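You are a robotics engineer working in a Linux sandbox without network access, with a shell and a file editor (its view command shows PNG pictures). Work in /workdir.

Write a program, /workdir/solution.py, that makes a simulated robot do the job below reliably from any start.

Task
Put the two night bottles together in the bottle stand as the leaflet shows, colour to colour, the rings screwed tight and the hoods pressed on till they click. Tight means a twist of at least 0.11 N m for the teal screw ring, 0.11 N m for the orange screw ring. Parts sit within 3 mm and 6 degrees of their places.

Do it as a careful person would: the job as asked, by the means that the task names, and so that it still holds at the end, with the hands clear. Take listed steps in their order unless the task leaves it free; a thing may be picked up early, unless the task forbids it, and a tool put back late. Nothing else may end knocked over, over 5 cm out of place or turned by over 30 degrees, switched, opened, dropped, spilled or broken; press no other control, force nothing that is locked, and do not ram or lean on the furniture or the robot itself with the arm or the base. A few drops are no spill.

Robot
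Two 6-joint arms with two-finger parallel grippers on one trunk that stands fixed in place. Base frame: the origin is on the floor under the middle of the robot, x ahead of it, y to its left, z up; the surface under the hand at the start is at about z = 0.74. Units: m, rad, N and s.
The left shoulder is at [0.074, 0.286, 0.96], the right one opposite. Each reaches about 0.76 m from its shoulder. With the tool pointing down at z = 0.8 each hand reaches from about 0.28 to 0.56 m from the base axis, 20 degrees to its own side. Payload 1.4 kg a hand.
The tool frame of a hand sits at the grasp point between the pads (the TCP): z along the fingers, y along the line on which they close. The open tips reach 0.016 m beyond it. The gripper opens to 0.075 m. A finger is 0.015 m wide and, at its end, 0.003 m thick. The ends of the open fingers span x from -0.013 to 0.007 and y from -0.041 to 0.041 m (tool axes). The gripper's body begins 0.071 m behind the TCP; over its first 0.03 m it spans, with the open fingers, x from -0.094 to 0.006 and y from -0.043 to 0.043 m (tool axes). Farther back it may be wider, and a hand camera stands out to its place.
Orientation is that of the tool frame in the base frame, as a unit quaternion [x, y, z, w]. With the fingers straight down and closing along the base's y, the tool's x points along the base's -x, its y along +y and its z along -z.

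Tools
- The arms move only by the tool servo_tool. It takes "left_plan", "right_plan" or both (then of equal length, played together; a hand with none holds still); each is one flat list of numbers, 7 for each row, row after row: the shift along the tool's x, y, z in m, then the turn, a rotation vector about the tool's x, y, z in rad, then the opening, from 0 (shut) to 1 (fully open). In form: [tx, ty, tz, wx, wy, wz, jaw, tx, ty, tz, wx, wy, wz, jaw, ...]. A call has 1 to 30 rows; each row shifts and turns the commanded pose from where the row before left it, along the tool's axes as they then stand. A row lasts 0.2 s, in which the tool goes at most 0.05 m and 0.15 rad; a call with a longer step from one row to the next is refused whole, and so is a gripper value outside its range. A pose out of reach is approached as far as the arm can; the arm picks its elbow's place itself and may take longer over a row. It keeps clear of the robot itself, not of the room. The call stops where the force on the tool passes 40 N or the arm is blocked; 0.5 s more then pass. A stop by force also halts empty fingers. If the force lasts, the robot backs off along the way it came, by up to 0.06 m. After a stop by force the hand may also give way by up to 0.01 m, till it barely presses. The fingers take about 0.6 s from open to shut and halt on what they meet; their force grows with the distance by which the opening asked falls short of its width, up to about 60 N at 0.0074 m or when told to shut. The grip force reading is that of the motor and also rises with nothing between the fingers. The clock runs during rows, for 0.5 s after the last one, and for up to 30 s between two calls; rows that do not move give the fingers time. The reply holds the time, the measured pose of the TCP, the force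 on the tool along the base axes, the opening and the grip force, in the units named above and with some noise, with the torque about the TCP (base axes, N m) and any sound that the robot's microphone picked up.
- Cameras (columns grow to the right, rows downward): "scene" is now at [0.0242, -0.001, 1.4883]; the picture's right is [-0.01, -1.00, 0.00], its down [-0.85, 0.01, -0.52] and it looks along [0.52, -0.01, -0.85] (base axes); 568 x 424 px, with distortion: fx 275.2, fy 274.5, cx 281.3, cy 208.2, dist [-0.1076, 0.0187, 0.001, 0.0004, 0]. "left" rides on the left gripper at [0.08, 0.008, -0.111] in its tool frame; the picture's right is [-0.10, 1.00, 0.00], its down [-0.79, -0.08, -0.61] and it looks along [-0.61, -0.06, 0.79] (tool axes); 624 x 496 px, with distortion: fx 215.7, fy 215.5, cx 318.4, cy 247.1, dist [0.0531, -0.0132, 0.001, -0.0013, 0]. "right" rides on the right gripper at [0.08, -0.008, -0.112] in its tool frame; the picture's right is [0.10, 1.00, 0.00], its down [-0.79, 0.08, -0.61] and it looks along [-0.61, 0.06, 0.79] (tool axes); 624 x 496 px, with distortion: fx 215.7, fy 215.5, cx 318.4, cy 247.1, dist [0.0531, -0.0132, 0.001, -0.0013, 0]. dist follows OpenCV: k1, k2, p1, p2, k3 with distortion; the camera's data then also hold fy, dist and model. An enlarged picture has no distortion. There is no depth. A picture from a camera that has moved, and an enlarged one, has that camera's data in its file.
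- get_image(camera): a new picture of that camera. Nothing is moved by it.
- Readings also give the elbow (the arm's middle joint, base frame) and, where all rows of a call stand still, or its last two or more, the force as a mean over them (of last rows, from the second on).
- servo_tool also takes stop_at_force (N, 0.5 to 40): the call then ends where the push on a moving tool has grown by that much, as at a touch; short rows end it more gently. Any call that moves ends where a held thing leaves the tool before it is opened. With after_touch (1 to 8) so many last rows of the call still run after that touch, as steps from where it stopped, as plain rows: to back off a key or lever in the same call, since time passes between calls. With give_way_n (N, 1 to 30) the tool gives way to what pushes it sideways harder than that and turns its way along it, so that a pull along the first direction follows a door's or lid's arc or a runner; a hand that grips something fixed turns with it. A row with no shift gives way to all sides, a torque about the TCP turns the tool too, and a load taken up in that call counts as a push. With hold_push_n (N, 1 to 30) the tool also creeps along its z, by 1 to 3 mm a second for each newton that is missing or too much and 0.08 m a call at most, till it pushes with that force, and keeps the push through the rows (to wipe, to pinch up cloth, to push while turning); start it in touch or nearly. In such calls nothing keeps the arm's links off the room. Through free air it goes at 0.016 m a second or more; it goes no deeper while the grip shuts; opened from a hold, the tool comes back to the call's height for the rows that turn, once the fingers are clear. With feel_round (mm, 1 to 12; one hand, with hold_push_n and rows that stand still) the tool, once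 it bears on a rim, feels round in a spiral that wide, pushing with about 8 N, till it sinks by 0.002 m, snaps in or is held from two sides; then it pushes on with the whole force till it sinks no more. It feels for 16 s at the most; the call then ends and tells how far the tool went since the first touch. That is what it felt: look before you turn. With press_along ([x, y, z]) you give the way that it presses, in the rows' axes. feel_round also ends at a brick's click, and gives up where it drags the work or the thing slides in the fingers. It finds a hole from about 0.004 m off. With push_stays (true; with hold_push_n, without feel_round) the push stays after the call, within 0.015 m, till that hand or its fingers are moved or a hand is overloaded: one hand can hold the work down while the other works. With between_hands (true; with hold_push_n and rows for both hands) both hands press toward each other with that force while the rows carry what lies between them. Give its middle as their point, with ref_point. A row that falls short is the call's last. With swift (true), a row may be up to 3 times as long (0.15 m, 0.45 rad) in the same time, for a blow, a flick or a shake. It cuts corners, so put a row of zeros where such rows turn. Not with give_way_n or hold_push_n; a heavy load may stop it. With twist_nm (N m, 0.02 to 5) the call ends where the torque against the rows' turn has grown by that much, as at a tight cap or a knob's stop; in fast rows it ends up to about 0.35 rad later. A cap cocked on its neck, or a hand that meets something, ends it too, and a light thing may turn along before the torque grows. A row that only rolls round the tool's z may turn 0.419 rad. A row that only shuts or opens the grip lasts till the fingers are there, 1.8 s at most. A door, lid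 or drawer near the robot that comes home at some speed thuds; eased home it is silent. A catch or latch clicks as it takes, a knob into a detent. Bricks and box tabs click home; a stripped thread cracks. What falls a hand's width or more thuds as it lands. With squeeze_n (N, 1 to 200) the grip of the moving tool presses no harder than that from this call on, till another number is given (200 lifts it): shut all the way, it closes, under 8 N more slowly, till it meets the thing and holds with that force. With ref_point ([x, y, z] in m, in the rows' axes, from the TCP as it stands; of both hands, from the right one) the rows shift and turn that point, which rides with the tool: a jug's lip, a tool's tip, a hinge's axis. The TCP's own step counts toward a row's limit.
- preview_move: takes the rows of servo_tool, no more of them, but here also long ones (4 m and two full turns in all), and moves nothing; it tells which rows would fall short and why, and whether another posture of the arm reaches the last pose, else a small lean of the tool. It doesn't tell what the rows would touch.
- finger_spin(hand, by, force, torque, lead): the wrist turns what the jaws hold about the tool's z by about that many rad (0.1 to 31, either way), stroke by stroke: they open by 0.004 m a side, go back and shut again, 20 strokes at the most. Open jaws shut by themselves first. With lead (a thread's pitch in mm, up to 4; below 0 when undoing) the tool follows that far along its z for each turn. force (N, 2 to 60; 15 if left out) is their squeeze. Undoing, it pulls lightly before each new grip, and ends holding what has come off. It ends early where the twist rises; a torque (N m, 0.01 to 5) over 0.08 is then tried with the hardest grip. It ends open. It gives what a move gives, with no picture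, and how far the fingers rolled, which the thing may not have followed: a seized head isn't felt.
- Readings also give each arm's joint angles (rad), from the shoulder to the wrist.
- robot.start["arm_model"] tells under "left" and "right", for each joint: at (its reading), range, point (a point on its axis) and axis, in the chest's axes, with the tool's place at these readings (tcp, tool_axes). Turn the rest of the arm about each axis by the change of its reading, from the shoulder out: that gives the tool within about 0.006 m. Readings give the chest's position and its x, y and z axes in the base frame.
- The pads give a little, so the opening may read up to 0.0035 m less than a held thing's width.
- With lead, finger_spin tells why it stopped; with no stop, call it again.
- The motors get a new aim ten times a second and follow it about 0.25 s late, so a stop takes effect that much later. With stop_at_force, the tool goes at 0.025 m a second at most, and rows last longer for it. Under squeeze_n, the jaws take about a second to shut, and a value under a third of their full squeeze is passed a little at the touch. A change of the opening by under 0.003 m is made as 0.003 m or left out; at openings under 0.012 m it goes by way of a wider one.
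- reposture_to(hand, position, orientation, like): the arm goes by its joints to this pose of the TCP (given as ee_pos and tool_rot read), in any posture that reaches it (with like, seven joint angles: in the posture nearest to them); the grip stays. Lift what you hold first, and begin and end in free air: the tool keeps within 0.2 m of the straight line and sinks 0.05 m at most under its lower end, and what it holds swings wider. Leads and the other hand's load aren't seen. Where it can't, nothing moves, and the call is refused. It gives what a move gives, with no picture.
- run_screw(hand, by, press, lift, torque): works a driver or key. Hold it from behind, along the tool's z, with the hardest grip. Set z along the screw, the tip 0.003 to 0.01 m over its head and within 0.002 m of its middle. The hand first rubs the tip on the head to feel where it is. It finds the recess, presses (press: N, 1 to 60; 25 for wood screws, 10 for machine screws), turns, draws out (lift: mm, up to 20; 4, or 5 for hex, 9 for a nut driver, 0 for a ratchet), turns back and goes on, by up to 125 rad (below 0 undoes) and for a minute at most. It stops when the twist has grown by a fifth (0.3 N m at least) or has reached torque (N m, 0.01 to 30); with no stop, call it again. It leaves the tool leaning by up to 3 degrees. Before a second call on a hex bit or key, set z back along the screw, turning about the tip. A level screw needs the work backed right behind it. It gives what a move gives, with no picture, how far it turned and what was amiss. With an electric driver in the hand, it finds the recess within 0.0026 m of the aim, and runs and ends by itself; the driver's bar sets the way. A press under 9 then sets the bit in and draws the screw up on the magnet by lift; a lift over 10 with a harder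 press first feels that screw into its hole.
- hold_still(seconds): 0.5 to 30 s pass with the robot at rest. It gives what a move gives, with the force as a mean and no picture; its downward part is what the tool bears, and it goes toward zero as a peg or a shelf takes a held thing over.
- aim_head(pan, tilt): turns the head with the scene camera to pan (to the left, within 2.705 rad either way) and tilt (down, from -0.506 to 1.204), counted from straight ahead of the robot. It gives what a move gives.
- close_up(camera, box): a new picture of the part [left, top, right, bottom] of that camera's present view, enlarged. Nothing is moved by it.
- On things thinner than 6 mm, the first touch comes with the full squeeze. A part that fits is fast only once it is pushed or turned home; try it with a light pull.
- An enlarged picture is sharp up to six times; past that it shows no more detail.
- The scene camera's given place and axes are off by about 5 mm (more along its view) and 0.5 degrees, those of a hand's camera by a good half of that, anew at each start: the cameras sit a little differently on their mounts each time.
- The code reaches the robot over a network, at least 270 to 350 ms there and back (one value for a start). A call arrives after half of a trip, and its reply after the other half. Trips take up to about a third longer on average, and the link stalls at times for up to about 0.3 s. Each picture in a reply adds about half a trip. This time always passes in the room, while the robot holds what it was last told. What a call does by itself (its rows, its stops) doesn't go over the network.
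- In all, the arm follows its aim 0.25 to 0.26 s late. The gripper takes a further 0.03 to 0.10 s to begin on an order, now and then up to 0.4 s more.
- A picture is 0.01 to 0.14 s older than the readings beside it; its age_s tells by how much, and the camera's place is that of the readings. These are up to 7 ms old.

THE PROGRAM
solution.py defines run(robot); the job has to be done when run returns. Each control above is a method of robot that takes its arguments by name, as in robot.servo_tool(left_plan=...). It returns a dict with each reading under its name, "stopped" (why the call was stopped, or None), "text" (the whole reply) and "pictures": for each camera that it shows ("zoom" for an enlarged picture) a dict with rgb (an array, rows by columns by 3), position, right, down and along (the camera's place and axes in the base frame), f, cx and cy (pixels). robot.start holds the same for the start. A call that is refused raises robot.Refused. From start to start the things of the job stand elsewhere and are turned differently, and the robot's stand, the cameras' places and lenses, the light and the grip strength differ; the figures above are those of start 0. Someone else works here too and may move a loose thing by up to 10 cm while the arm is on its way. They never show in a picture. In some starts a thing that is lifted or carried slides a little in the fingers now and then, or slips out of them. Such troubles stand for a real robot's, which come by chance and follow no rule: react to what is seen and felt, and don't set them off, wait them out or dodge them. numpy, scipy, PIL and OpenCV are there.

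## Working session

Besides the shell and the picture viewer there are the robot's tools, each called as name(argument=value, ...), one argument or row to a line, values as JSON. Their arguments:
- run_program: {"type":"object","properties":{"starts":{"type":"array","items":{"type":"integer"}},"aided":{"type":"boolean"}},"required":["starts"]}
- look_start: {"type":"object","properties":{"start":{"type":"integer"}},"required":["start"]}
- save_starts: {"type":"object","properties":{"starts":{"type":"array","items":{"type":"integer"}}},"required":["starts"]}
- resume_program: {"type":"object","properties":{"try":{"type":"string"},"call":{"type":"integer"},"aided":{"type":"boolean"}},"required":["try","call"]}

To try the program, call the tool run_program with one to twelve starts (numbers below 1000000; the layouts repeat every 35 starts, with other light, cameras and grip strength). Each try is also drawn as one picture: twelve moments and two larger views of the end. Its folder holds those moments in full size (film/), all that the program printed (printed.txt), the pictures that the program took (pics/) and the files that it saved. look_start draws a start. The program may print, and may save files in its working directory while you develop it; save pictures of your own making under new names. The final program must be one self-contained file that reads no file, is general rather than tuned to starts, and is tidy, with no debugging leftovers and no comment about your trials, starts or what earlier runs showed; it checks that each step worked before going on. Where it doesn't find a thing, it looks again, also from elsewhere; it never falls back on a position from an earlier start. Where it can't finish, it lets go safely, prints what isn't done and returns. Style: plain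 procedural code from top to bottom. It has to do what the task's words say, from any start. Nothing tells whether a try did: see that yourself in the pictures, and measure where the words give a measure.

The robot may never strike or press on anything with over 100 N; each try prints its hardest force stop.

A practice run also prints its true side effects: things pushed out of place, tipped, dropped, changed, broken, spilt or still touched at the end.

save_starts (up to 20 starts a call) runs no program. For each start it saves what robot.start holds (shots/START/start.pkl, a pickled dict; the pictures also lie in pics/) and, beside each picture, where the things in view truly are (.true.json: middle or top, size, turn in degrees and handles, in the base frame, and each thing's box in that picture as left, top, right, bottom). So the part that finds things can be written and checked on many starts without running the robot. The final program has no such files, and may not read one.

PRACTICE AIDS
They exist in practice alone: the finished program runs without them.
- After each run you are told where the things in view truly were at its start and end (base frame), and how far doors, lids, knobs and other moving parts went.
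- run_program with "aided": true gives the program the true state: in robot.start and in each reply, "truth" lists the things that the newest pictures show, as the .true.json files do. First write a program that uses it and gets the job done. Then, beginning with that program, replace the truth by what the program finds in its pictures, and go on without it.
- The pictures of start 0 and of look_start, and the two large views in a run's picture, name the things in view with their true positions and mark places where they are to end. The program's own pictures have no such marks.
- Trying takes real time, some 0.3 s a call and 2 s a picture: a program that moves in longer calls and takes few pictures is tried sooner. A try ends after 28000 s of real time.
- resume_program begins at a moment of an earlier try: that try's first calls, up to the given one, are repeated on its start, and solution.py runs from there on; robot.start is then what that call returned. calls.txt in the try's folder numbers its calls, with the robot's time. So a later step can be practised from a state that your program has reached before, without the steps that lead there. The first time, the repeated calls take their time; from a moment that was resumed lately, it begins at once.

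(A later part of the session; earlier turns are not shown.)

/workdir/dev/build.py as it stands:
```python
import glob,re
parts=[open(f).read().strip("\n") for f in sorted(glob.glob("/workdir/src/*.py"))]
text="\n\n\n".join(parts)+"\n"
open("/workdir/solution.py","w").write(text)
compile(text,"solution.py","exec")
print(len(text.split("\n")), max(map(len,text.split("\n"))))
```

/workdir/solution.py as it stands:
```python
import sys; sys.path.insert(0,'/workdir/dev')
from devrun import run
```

```bash
cd /workdir; ls; ls dev; rm -f dev/INJECT; python dev/build.py; wc -l solution.py src/*.py; head -30 solution.py
```

```text
dev
pics
runs
shots
solution.py
src
src_v1
src_v2
src_v3
src_v4
src_v5
src_v6
start0
v
INJECT
__pycache__
askew1.py
base.py
build.py
calib.pkl
calib1.py
calib2.py
chk1.py
chk2.py
col1.py
det1.py
devrun.py
ed.py
exp2.py
exp3.py
fing0.py
fing1.py
fing2.py
fing3.py
fric0.py
fric1.py
grip1.py
harness.py
j1.py
kin0.py
lay.py
leaf.py
leftt.py
load.py
loaded0.py
loaded1.py
loaded_cases.pkl
miss1.py
mkstates.py
model1.py
model2.py
mont.py
order1.pkl
order1.py
ph1.py
pickerr.py
plan1.py
plan2.py
plan3.py
plot.py
pose1.py
post1.py
reach1.py
refit1.py
resume.json
scr1.py
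sing1.py
sing2.py
sing3.py
sink1.py
solution_033.py
solution_prev.py
spare1.py
st1.py
st2.py
st3.py
st4.py
st5.py
stiff0.py
stiff1.py
stiff2.py
stub.py
surv0.py
sv1.py
truth.py
tube1.py
views.pkl
vis0.py
width1.py
worlds.pkl
1904 126
  1903 solution.py
   188 src/a_geometry.py
   237 src/b_vision.py
   218 src/c_filter.py
   193 src/d_motion.py
   251 src/e_search.py
   261 src/f_plan.py
   557 src/g_steps.py
  3808 total
"""Assemble two baby bottles in their stand: bottles, vent tubes, teats, screw rings, hoods.

Every part is a solid of revolution, found by fitting its outline in the pictures. One Kalman
filter holds the parts' poses together with the errors of the cameras and of the arms' readings.
"""
from contextlib import suppress
from functools import cache
from itertools import product
from types import SimpleNamespace

import cv2
import numpy as np
from scipy.spatial import ConvexHull
from scipy.spatial.transform import Rotation

# ---------------------------------------------------------------- dimensions

TABLE = 0.74
TABLE_AREA = (0.18, 0.85), (-0.62, 0.62)
LEAFLET = (0.15, 0.42, 0.26)        # how far it leans back, its width, its height
UP = np.array([0.0, 0.0, 1.0])
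SIDE = {"left": 1, "right": -1}
OTHER = {"left": "right", "right": "left"}
COLOURS = ("teal", "orange")

# Profiles of the parts: (radius, height) in mm, from the foot outwards and up.
PROFILES = {
    "socket": [(28, 12), (33.2, 12), (33.2, 36), (30.8, 36), (28, 33), (28, 12)],
    "bottle": [(0, 0), (25, 0), (27.5, 3), (27.5, 75), (20.5, 85), (20.5, 100), (0, 100)],
    "tube": [(0, 0), (3.3, 0), (5.8, 5), (5.8, 60.5), (16, 60.5), (17.6, 66.5), (21, 66.5), (21, 68.5),
```

```bash
cd /workdir; cat src/g_steps.py
```

```text
# ---------------------------------------------------------------- keeping track of the parts

PLAINLY = 0.55      # a part shows plainly if this share of its outline lies on edges


def missing():
    return [name for name, part in S.parts.items() if not part.known and part.kind != "sleeve"]


def forget(name):
    """Notes that the place of a part is no longer known, nor that of its twin on the same plate."""
    kind = S.parts[name].kind
    for lost in [f"{colour} {kind}" for colour in COLOURS] if kind in PLATES else [name]:
        S.parts[lost].known, S.parts[lost].seated, S.parts[lost].parent = False, False, None


def observe_all(view, names):
    """Takes in these parts. If a hand's picture shows them badly, that hand may be far from where it is read."""
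    before, trials = (S.x, S.P), []
    for number in range(len(names) + 1 if view.camera in SIDE else 1):
        S.x, S.P = before[0].copy(), before[1].copy()
        if number:
            loosen(view.camera + " posture", 4 * POSTURE_ERROR)
        first = max(number - 1, 0)
        fits = observe(view, names[first:] + names[:first])
        trials.append((np.mean([fit.quality for fit in fits.values()] or [1]) - 0.08 * bool(number), fits, S.x, S.P))
        if trials[-1][0] > PLAINLY:
            break
    _, fits, S.x, S.P = max(trials, key=lambda trial: trial[0])
    return fits


def check_table(view):
    """Takes in the parts on the table and the stand, and forgets those that should show plainly but don't."""
    distances = {name: np.linalg.norm(middle_of(name) - view.p) for name, part in S.parts.items()
                 if located(name) and part.parent not in SIDE and in_picture(view, middle_of(name), -40)}
    faint = [name for name, part in S.parts.items() if part.seated and part.kind in ("tube", "teat")]
    fits = observe_all(view, sorted(distances, key=lambda name: (name in faint, distances[name])))
    stand_shows = any(fit.good for name, fit in fits.items() if S.parts[name].kind == "socket")
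    for name, fit in fits.items():
        part = S.parts[name]
        plain = fit.share > 0.55 and view.f[0] / distances[name] > 500 and not (part.kind == "socket" and stand_shows)
        if plain and fit.quality < 0.25 and part.parent is None and (view.camera == "scene" or part.doubts < 2):
            part.doubts += 1
            forget(name)


def survey():
    """Finds the parts with the head's camera, and any that it doesn't show with the hands' cameras."""
    for hand in SIDE:
        park(hand)
    S.leaflet = find_leaflet(whole_view("scene"))
    tiles = [enlarged_view("scene", np.array([0.47, y, TABLE]), 0.27) for y in (0.33, 0, -0.33)]
    for tile in tiles:
        check_table(tile)
    search(tiles)
    for name in S.parts:
        if located(name) and S.parts[name].parent is None and frame(name)[1][2, 2] < 0.95:
            check_table(enlarged_view("scene", middle_of(name), 0.07))
    for hand, side in SIDE.items():
        for x, y, azimuth in ((0.33, 0.42, -0.5), (0.4, 0.2, -0.3), (0.37, 0.03, -0.7), (0.3, 0.1, -1.3)):
            if missing() and held_by(hand) is None:
                travel(hand, np.array([x, y * side, 0.97]), tool_axes(azimuth * side, 0.2))
                search([whole_view(hand)])
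        park(hand)
    S.surveyed = True


def look_round(hand):
    """Checks with the hand's camera that the things on the table are still where they were."""
    before = missing()
    check_table(whole_view(hand))
    lost = [name for name in missing() if name not in before]
    require(not lost, "no longer in the same place: " + ", ".join(lost))


def keeps_apart(hand, q, busy):
    """Whether an arm stays clear of these points on its way to the joint angles q."""
    body = np.vstack([np.vstack([arm_balls(hand, at), placed(gripper_points(OPEN)[::9], *arm_frames(hand, at)[2:])])
                      for at in np.linspace(q, S.arms[hand].joints, 8, endpoint=False)])
    return np.linalg.norm(body[:, None] - busy, axis=-1).min() > 0.17


def watch(hand, name):
    """Takes the idle hand to where its camera sees the work on a part across the view of the working hand."""
    eye, work = OTHER[hand], middle_of(name) * [1, 1, 0] + UP * (TABLE + 0.1)
    own = unit(work - aim(S.whole[hand]).p)
    busy = np.vstack([arm_balls(hand, S.arms[hand].joints), placed(moving_points(hand)[::9], *frame(hand)[:2])])
    marks = work + np.array([(x, y, z) for x in (-1, 1) for y in (-1, 1) for z in (-3, -1.5, 0, 1, 2)]) * 0.02
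    others = [(SHAPES[part.kind], *frame(other)[:2]) for other, part in S.parts.items()
              if located(other) and np.linalg.norm((middle_of(other) - work)[:2]) > 0.04]
    stations = []
    for bearing, distance, askance, lean in product(SIDE[hand] * np.radians(np.arange(20, 161, 10)),
                                                    (0.26, 0.33, 0.42), (0, 0.6, -0.6), (0.3, 0.6, 0.9)):
        p = work + [-distance * np.cos(bearing), -distance * np.sin(bearing), 0.1]
        R = tool_axes(bearing + askance, lean)
        if reach_margin(eye, p, R) > 0.15 and free_distance(placed(gripper_points(OPEN)[::3], p, R)).min() > 0.025:
            camera = p + R @ S.arms[eye].mount[0]
            hidden = np.any([hidden_by_gripper(p, R, OPEN, marks, camera, True), hidden_by_arm(hand, marks, camera, False),
                             *(hidden_by(shape, (marks - at) @ axes, (camera - at) @ axes) for shape, at, axes in others)], 0)
            across = np.linalg.norm(np.cross(own, unit(work - camera)))
            stations.append((across - distance - hidden.mean() - 0.2 * abs(askance) - 0.1 * abs(lean - 0.6), p, R))
    for _, p, R in sorted(stations, key=lambda station: -station[0]):
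        if keeps_apart(eye, solve_arm(eye, p, R)[0], busy):
            S.arms[eye].jaw = 1.0
            travel(eye, p, R)
            look_round(eye)
            S.arms[eye].watching = True
            return


def close_views(hand, name):
    """Enlarged pictures of a part, from the other hand if it watches, and from the working hand."""
    middle, views = middle_of(name), []
    if S.arms[OTHER[hand]].watching:
        half = (middle[2] - TABLE) / 2
        views.append(enlarged_view(OTHER[hand], middle - UP * (half - 0.02), half + 0.025))
    radius = max(0.055, SHAPES[S.parts[name].kind].height * 0.75)
    return [*views, enlarged_view(hand, middle - UP * 0.01, radius)]


def freedoms(name, shift, swing):
    """The ways in which a part can move, as changes of its state. In the jaws it moves along the pads only."""
    part, foot = S.parts[name], S.x[S.block[name]][:3]
    if part.parent in SIDE:
        return np.vstack([np.eye(5)[[0, 2]] * shift, np.r_[np.cross([0, 1, 0], foot - [0, 0, 0.01]), 0, 1] * swing])
    a, b = part.R[:, :2].T * GRIPS[part.kind][0]
    return np.vstack([np.eye(3, 5) * shift, np.r_[b, 1, 0] * swing, np.r_[-a, 0, 1] * swing])


def refit(name, views, moves, guesses):
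    """Fits a part that may have made these moves, also from other first guesses. Returns how well it shows, or 0."""
    block, before, trials = S.block[name], (S.x, S.P), []
    for spread, offset, handicap in [(0.2, 0, 0), (1, 0, 0.03), *((0.6, guess, 0.07) for guess in guesses)]:
        S.x, S.P = before[0].copy(), before[1].copy()
        S.x[block] += offset
        S.P[block, block] += spread ** 2 * moves.T @ moves
        for view in views:
            observe(view, [name])
        fits = [fit for fit in (fit_part(view, name) for view in views) if fit]
        score = np.mean([fit.quality - 0.01 * fit.surprise for fit in fits] or [0]) - handicap
        trials.append((score, max((fit.quality for fit in fits if fit.good), default=0), S.x, S.P))
        if len(trials) > 1 and max(trial[0] for trial in trials) > 0.68:
            break
    _, quality, *best = max(trials, key=lambda trial: trial[0])
    S.x, S.P = best if quality else before
    return quality


def look_closely(hand, name, shift, swing, support=()):
    """Fits the support, and a part that may have shifted and swung, in enlarged pictures. Returns how well it shows.

    A part that lies loose on the stand is also looked for hanging askew."""
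    views = close_views(hand, name)
    fits = [fit for view in views for fit in (observe if view.camera == hand else observe_all)(view, support).values()]
    if fits and not any(fit.good for fit in fits):
        forget(support[0])
        raise Setback("the stand is not where it was")
    moves = freedoms(name, shift, swing)
    quality = refit(name, views, moves, 2 * np.r_[moves, -moves])
    if quality or S.parts[name].seated or S.parts[name].parent not in S.parts:
        return quality
    moves = freedoms(name, 0.004, 0.13)
    askew = [[0, 0, 0.4 * np.hypot(a, b), a, b] @ moves for a, b in product(range(-3, 4), repeat=2)]
    quality = refit(name, views, moves, askew)
    return quality * (quality > PLAINLY)


def look_for(hand, name, shift, swing, support=()):
    """Looks closely at a part that is not held, and gives it up for lost if it does not show."""
    quality = look_closely(hand, name, shift, swing, support)
    if not quality:
        forget(name)
        raise Setback(f"the {name} is not where it should be")
    return quality


# ---------------------------------------------------------------- picking and placing

def go_over(hand, p, R, least):
    """Parks the other hand, takes this one to hover over the pose, and looks round."""
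    park(OTHER[hand])
    travel(hand, p + UP * hover_rise(hand, p, R, least), R)
    look_round(hand)


def close_on(hand, grip):
    """Shuts the jaws. Returns how much wider they stand than the part should let them: 0 if they have it."""
    _, width, squeeze, _ = GRIPS[grip]
    set_jaws(hand, 0, rest=6, squeeze_n=squeeze)
    spare = S.reply[hand + "_opening"] - width
    return spare - np.clip(spare, -max(0.0035, width * (0.28 if grip in SOFT else 0.1)), 0.002)


def take_hold(hand, name, grip):
    """Notes that a part now rides with the hand, square between the pads."""
    (p, R, _), (foot, axes, _) = frame(hand), frame(name)
    across, axis = np.array([0.0, 1, 0]), unit(axes[:, 2] @ R * [1, 0, 1])
    put_part(name, hand, (foot - p) @ R * [1, 0, 1], [0.001, 0.0003, 0.001, 0.008, 0.02],
             np.stack([np.cross(across, axis), across, axis], -1))
    S.parts[name].grip = grip


def pick(name, plan):
    hand, below = plan.hand, S.parts[name].parent
    offset, hold = (table[plan.index] for table in grip_table(plan.grip))
    way = way_in(frame(name)[1] @ hold)

    def goal(short=0.0):
        foot, axes, _ = frame(name)
        p, R = foot + axes @ offset + way * short, axes @ hold
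        lowest = placed(gripper_points(plan.opening), p, R)[:, 2].min()
        return p + UP * max(0, TABLE + 0.001 - lowest), R

    S.arms[hand].jaw = plan.opening / OPEN
    loosen(name, [0.003, 0.003, 0, 0, 0])
    go_over(hand, *goal(0.045), 0.005)
    require(approach(hand, lambda: goal(0.045), UP, 0, 0.015), f"the fingers meet something over the {name}")
    look_for(hand, name, 0.003, 0.08)
    require(approach(hand, goal, way, 0.022, 0.015), f"the fingers meet something at the {name}")
    look_for(hand, name, 0.002, 0.03)
    approach(hand, goal, way, 0.008, 0.007)
    for short in (0, 0.0025):
        look_for(hand, name, 0.0015, 0.02)
        line_up(hand, lambda: goal(short), way, 0, 0.0013)
        spare = close_on(hand, plan.grip)
        if spare <= 0 or short:
            break
        set_jaws(hand, plan.opening, rest=4)
        rise(hand, 0.012, way)
    require(spare == 0, f"the jaws did not close on the {name} as they should")
    take_hold(hand, name, plan.grip)
    rise(hand, hover_rise(hand, *frame(hand)[:2], seat_of(name).depth + 0.01 if below else 0.04))


def carrying_pose(hand, name, foot, axes, spin):
    """The tool pose that has the held part at foot, axes, with the jaws turned by spin about its axis."""
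    (p, R, _), (own_foot, own_axes, _) = frame(hand), frame(name)
    across = R[:, 1] @ own_axes
    M = axes @ rot(UP * (spin - np.arctan2(-across[0], across[1]))) @ own_axes.T
    return foot + M @ (p - own_foot), M @ R


def plan_carry(hand, name, place):
    """The best way to hold a part at a place in the present grip: its cost, and the tool's goal as a function."""
    p, R = map(np.array, zip(*(carrying_pose(hand, name, *place.pose(), spin) for spin in AZIMUTHS)))
    cost = rate(hand, p, R, jaw_widths(S.parts[name].grip)[1], place.depth + 0.015, place.support)
    return SimpleNamespace(cost=cost.min() + place.cost, place=place,
                           goal=lambda: carrying_pose(hand, name, *place.pose(), AZIMUTHS[cost.argmin()]))


def misfit(name):
    """How far a part is off its seat: aside, upwards, and in tilt."""
    foot, axes, _ = frame(name)
    miss = foot + (axes[:, 2] - UP) * GRIPS[S.parts[name].kind][0] - seat_of(name).pose()[0]
    return np.array([np.linalg.norm(miss[:2]), miss[2], np.arccos(min(1, axes[2, 2]))])


def sits_right(name):
    """Whether a part is in its place. Of a hood, whose outline is faint, the click tells more than the picture."""
    part = S.parts[name]
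    if part.kind == "hood":
        return part.clicked and np.all(misfit(name) < 2 * SITS_RIGHT)
    return np.all(misfit(name) < SITS_RIGHT)


def lose_hold(name):
    """Notes that a part has left the hand. If it was over its seat, that is where it is looked for first."""
    base = seat_of(name).base
    over_seat = located(base) and misfit(name)[0] < 0.02
    forget(name)
    if over_seat:
        put_part(name, base, UP * SEATS[S.parts[name].kind][1], [0.0005] * 3 + [0.005] * 2)


def let_go(hand, name):
    """Opens the jaws and lifts the hand clear."""
    unload(hand)
    set_jaws(hand, jaw_widths(S.parts[name].grip)[1] + 0.004, rest=4)
    lose_hold(name)
    rise(hand, 0.05, way_in(frame(hand)[1]))


def put_down(name, places=None):
    """Puts a held part down on a free spot of the table, so that it can be picked up in another grip."""
    hand = S.parts[name].parent
    carry = cheapest(plan_carry(hand, name, place) for place in places or stopovers(name))
    require(carry is not None, f"there is no room to put the {name} down")
    go_over(hand, *carry.goal(), 0.035)
    look_closely(hand, name, 0.003, 0.08)
    approach(hand, carry.goal, UP, 0.012, 0.012)
    approach(hand, carry.goal, UP, 0.001, 0.004)
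    let_go(hand, name)


def bring(hand, name, carry):
    """Carries the held part over its seat and lowers it into it."""
    goal, place = carry.goal, carry.place
    go_over(hand, *goal(), place.depth + 0.015)
    watch(hand, name)
    require(look_closely(hand, name, 0.003, 0.08, place.support), f"the {name} does not show in the {hand} hand")
    if place.depth > place.close + 0.02:
        line_up(hand, goal, UP, place.depth + 0.004, 0.003)
    for _ in range(3):
        require(approach(hand, goal, UP, place.close + 0.013, 0.012), f"the {name} meets something on its way down")
        look_closely(hand, name, 0.002, 0.05, place.support)
        line_up(hand, goal, UP, place.close + 0.002, 0.001)
        approach(hand, goal, UP, 0, 0.005, steer=0)
        look_closely(hand, name, 0.002, 0.07, place.support)
        if np.all(misfit(name) < [0.005, 0.0045, 0.2 if S.parts[name].kind == "teat" else 0.09]):
            return
        rise(hand, max(0.01, place.close + 0.022 - misfit(name)[1]))
    raise Setback(f"the {name} does not go down into its place")


def press_home(hand):
    """Presses the held hood down, harder and harder, till it clicks."""
    set_jaws(hand, 0, squeeze_n=45)
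    for _ in range(10):
        if S.clicks or upward_force(hand) > 32:
            break
        bear_down(hand, 5)


def note_seated(name):
    """Notes that a part is in its place. A ring is still to be screwed tight, and a hood to be inspected."""
    part, base, spot = S.parts[name], seat_of(name).base, UP * SEATS[S.parts[name].kind][1]
    part.seated, part.done = True, part.kind not in ("ring", "hood")
    if part.kind == "teat":
        put_part(name, base, spot + S.x[S.block[name]][:3] * [1, 1, 0], [0.0007, 0.0007, 0.0003, 0.005, 0.005])
    else:
        put_part(name, base, spot, [0.0003, 0.0003, 0.001 if part.kind == "ring" else 0.0002, 0.002, 0.002])


def seat(name, carry):
    """Puts a held part in its place on the stand, and checks by eye or by its click that it sits right."""
    part, support = S.parts[name], carry.place.support
    hand = part.parent
    loosen(support[0], [0.001, 0.001, 0, 0, 0])
    S.clicks = 0
    bring(hand, name, carry)
    if part.kind == "hood":
        press_home(hand)
        part.clicked |= S.clicks > 0
    let_go(hand, name)
    loosen(support[0], [0.0007, 0.0007, 0, 0, 0])
    if part.kind == "hood":
        require(part.clicked, f"the {name} did not click")
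    else:
        look_for(hand, name, 0.002, 0.09, support)
        require(sits_right(name), f"the {name} sits askew")
    note_seated(name)


def look_over(name, shift, swing):
    """Has both hands look from close by at a part on the stand. Returns how well it shows."""
    plan = plan_pick(name)[0]
    offset, hold = (table[plan.index] for table in grip_table(plan.grip))
    foot, axes, _ = frame(name)
    go_over(plan.hand, foot + axes @ offset, axes @ hold, 0.06)
    watch(plan.hand, name)
    return look_for(plan.hand, name, shift, swing, stack_of(name))


def fit_in(name):
    """Takes a part from wherever it is to its place on the stand, or to where it can be gripped better."""
    part, stops = S.parts[name], None
    require(part.known, f"the {name} is not to be seen")
    if part.parent in S.parts and look_over(name, 0.003, 0.08) > PLAINLY and sits_right(name):
        return note_seated(name)
    if part.parent not in SIDE:
        plan, stops = plan_pick(name)
        pick(name, plan)
    elif part.attempts % 3 == 0:
        stops = stopovers(name)
    carry = plan_carry(part.parent, name, seat_of(name))
    if stops or np.isinf(carry.cost):
        put_down(name, stops)
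    else:
        seat(name, carry)


# ---------------------------------------------------------------- screwing

def plan_strokes(name):
    """The hand, the lean and the range of azimuths that turn a ring best."""
    p, R = grip_table("ring's flange")
    p, leans, plans = p + seat_of(name).pose()[0] - UP * 0.002, GRIPS["ring's flange"][3], []
    for hand in SIDE:
        cost = rate(hand, p, R, OPEN, 0.05, [name, *stack_of(name)]) + 12 * (leans[:, None] - 0.2) ** 2
        for lean, start, count in product(range(len(leans)), range(len(AZIMUTHS)), range(5, 19)):
            worst = cost[lean, (start - np.arange(count + 1)) % len(AZIMUTHS)].max()
            plans.append(SimpleNamespace(cost=worst + 18 / (count - 2), hand=hand, lean=lean, start=AZIMUTHS[start],
                                         sweep=AZIMUTHS[count]))
    best = cheapest(plans)
    require(best is not None, f"the {name} can't be reached for turning")
    return best


def press(hand, force):
    """Presses straight down with this force."""
    bear_down(hand, force - max(upward_force(hand), 0))
    play(hand, [], rest=6, hold_push_n=force, press_along=(-UP @ S.arms[hand].command[1]).tolist())


def screw_on(name):
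    """Screws a ring down in strokes. The push keeps the bottle from turning along, and limits the twist."""
    plan, support = plan_strokes(name), stack_of(name)
    hand, (offset, hold) = plan.hand, (table[plan.lean, 0] for table in grip_table("ring's flange"))

    def goal(turned=0.0):
        spin = rot(UP * (plan.start - turned))
        return frame(name)[0] + spin @ offset, spin @ hold

    def turned_so_far():
        across = frame(hand)[1][:, 1]
        return (plan.start - np.arctan2(-across[0], across[1]) + 1) % (2 * np.pi) - 1

    def swing(last, force, **options):
        """Takes the tool round the ring's axis, from where it is."""
        angles = np.linspace(turned_so_far(), last, int(abs(last - turned_so_far()) / 0.095) + 2)
        poses = [braced(hand, *reading_for(hand, *goal(angle)), force) for angle in angles]
        p = S.arms[hand].command[0]
        if force:
            options.update(turn=0.1, hold_push_n=force, press_along=(-UP @ poses[0][1]).tolist())
        return play(hand, [(p + spot - poses[0][0], axes) for spot, axes in poses[1:]], **options)

    def measure_height():
        loosen(name, [0, 0, 0.001, 0, 0])
        loosen(support[0], [0.0007, 0.0007, 0, 0, 0])
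        require(look_closely(hand, name, 0.0005, 0.01, support), f"the {name} does not show on its bottle")
        return S.x[S.block[name]][2]

    S.arms[hand].jaw = 1.0
    go_over(hand, *goal(), 0.05)
    watch(hand, name)
    approach(hand, goal, UP, 0.012, 0.013)
    for _ in range(int(14 / plan.sweep) + 3):
        measure_height()
        line_up(hand, goal, UP, 0, 0.002)
        require(close_on(hand, "ring's flange") == 0, f"the jaws did not close on the {name} as they should")
        press(hand, 16)
        reply = swing(plan.sweep - 0.35, 16, rest=0, twist_nm=0.15)
        S.x[S.block[name]][2] -= THREAD_PITCH * turned_so_far() / (2 * np.pi)
        twist = 0.0
        if "torque" in (reply["stopped"] or ""):
            press(hand, 16)
            twist = swing(turned_so_far() + 0.35, 16, rest=0)[hand + "_ft_torque"][2]
        unload(hand)
        set_jaws(hand, OPEN, rest=3)
        rise(hand, 0.008)
        if twist > 0.17 and measure_height() < TIGHT_HEIGHT + 0.0012:
            S.parts[name].done = True
            return rise(hand, 0.045)
        check_move(hand, swing(0, 0, rest=4))
    raise Setback(f"the {name} does not get tight")


# ---------------------------------------------------------------- the job

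def inspect(name):
    """Looks whether a hood still stands over its socket: with the head's camera, and in doubt from close by."""
    part, support = S.parts[name], stack_of(name)
    for hand in SIDE:
        park(hand)
    loosen(support[0], [0.001, 0.001, 0, 0, 0])
    fit = observe(enlarged_view("scene", middle_of(name) - UP * 0.05, 0.11), [support[0], name]).get(name)
    if fit is None or not fit.good:
        look_over(name, 0.01, 0.15)
        part.seated = sits_right(name)
        require(part.seated, f"the {name} no longer sits right")
    part.done = True


def back_off():
    """Opens a hand that holds no part, and lifts both hands clear of the table."""
    for hand, arm in S.arms.items():
        if arm.jaw == 0:
            unload(hand)
            play(hand, [], rest=6)
            if slipped(hand):
                lose_hold(held_by(hand))
            if not held_by(hand):
                set_jaws(hand, S.reply[hand + "_opening"] + 0.014, rest=3)
        p, R, _ = frame(hand)
        crowded = free_distance(placed(moving_points(hand), p, R)).min() < 0.012
        nudge(hand, UP * hover_rise(hand, p, R, 0.04 * crowded), step=0.012)


def attempt(step, *arguments):
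    """Takes a step. After a setback it says what happened, and gets the hands clear for a new look at the table."""
    try:
        step(*arguments)
    except (Setback, S.robot.Refused) as setback:
        print(setback)
        S.surveyed = False
        back_off()


def get_ready():
    """Turns the head to the table, and has each hand's camera look at its fingers till they show well."""
    call("aim_head", pan=0.0, tilt=1.02)
    for hand in SIDE:
        for y in (0.45, 0.35, 0.25):
            travel(hand, np.array([0.25, y * SIDE[hand], 1.0]), tool_axes(0, 0))
            picture = S.robot.close_up(camera=hand, box=[230, 170, 430, 330])["pictures"]["zoom"]
            if observe_fingers(take_in(hand, picture)):
                break


def share_out(a, b):
    """Tubes and teats have no colour: gives each bottle the one that is easier to bring to it."""
    picks = [rate_picks(name, frame(name)[:2], [S.parts[name].kind]) for name in (a, b)]
    plans = [plan_move(name, source, seat_of(name)) for name in (a, b) for source in picks]
    costs = [plan.cost if plan else 20 for plan in plans]
    if costs[1] + costs[2] < costs[0] + costs[3]:
        S.block[a], S.block[b], S.parts[a].R, S.parts[b].R = S.block[b], S.block[a], S.parts[b].R, S.parts[a].R


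def still_to_do():
    """The parts that are not yet fitted, in the leaflet's order."""
    return [f"{colour} {kind}" for kind in SEATS for colour in COLOURS if not S.parts[f"{colour} {kind}"].done]


def next_step():
    """Works on one part of the kind whose turn it is: the one that is begun, else the one tried less often."""
    kind = S.parts[still_to_do()[0]].kind
    parts = {name: S.parts[name] for name in still_to_do() if S.parts[name].kind == kind}
    name = min(parts, key=lambda n: (kind == "hood" and parts[n].seated, parts[n].parent is None, parts[n].attempts))
    parts[name].attempts += 1
    if missing() or not S.surveyed:
        survey()
    require(plate_pose("socket") is not None, "the stand is not to be seen")
    if kind in ("tube", "teat") and sum(part.known and part.parent is None for part in parts.values()) == 2:
        share_out(*parts)
    if not parts[name].seated:
        fit_in(name)
    elif kind == "ring":
        screw_on(name)
    else:
        inspect(name)


def run(robot):
    cv2.setNumThreads(1)
    S.robot, S.surveyed = robot, False
    start_filter(robot.start)
    attempt(get_ready)
    while still_to_do() and max(S.parts[name].attempts for name in still_to_do()) < MOST_ATTEMPTS:
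        attempt(next_step)
    for hand in [*SIDE] * 2:
        if held_by(hand):
            attempt(put_down, held_by(hand))
        attempt(park, hand)
    print("Not done: " + ", ".join(still_to_do()) if still_to_do() else "Both bottles are put together.")
```

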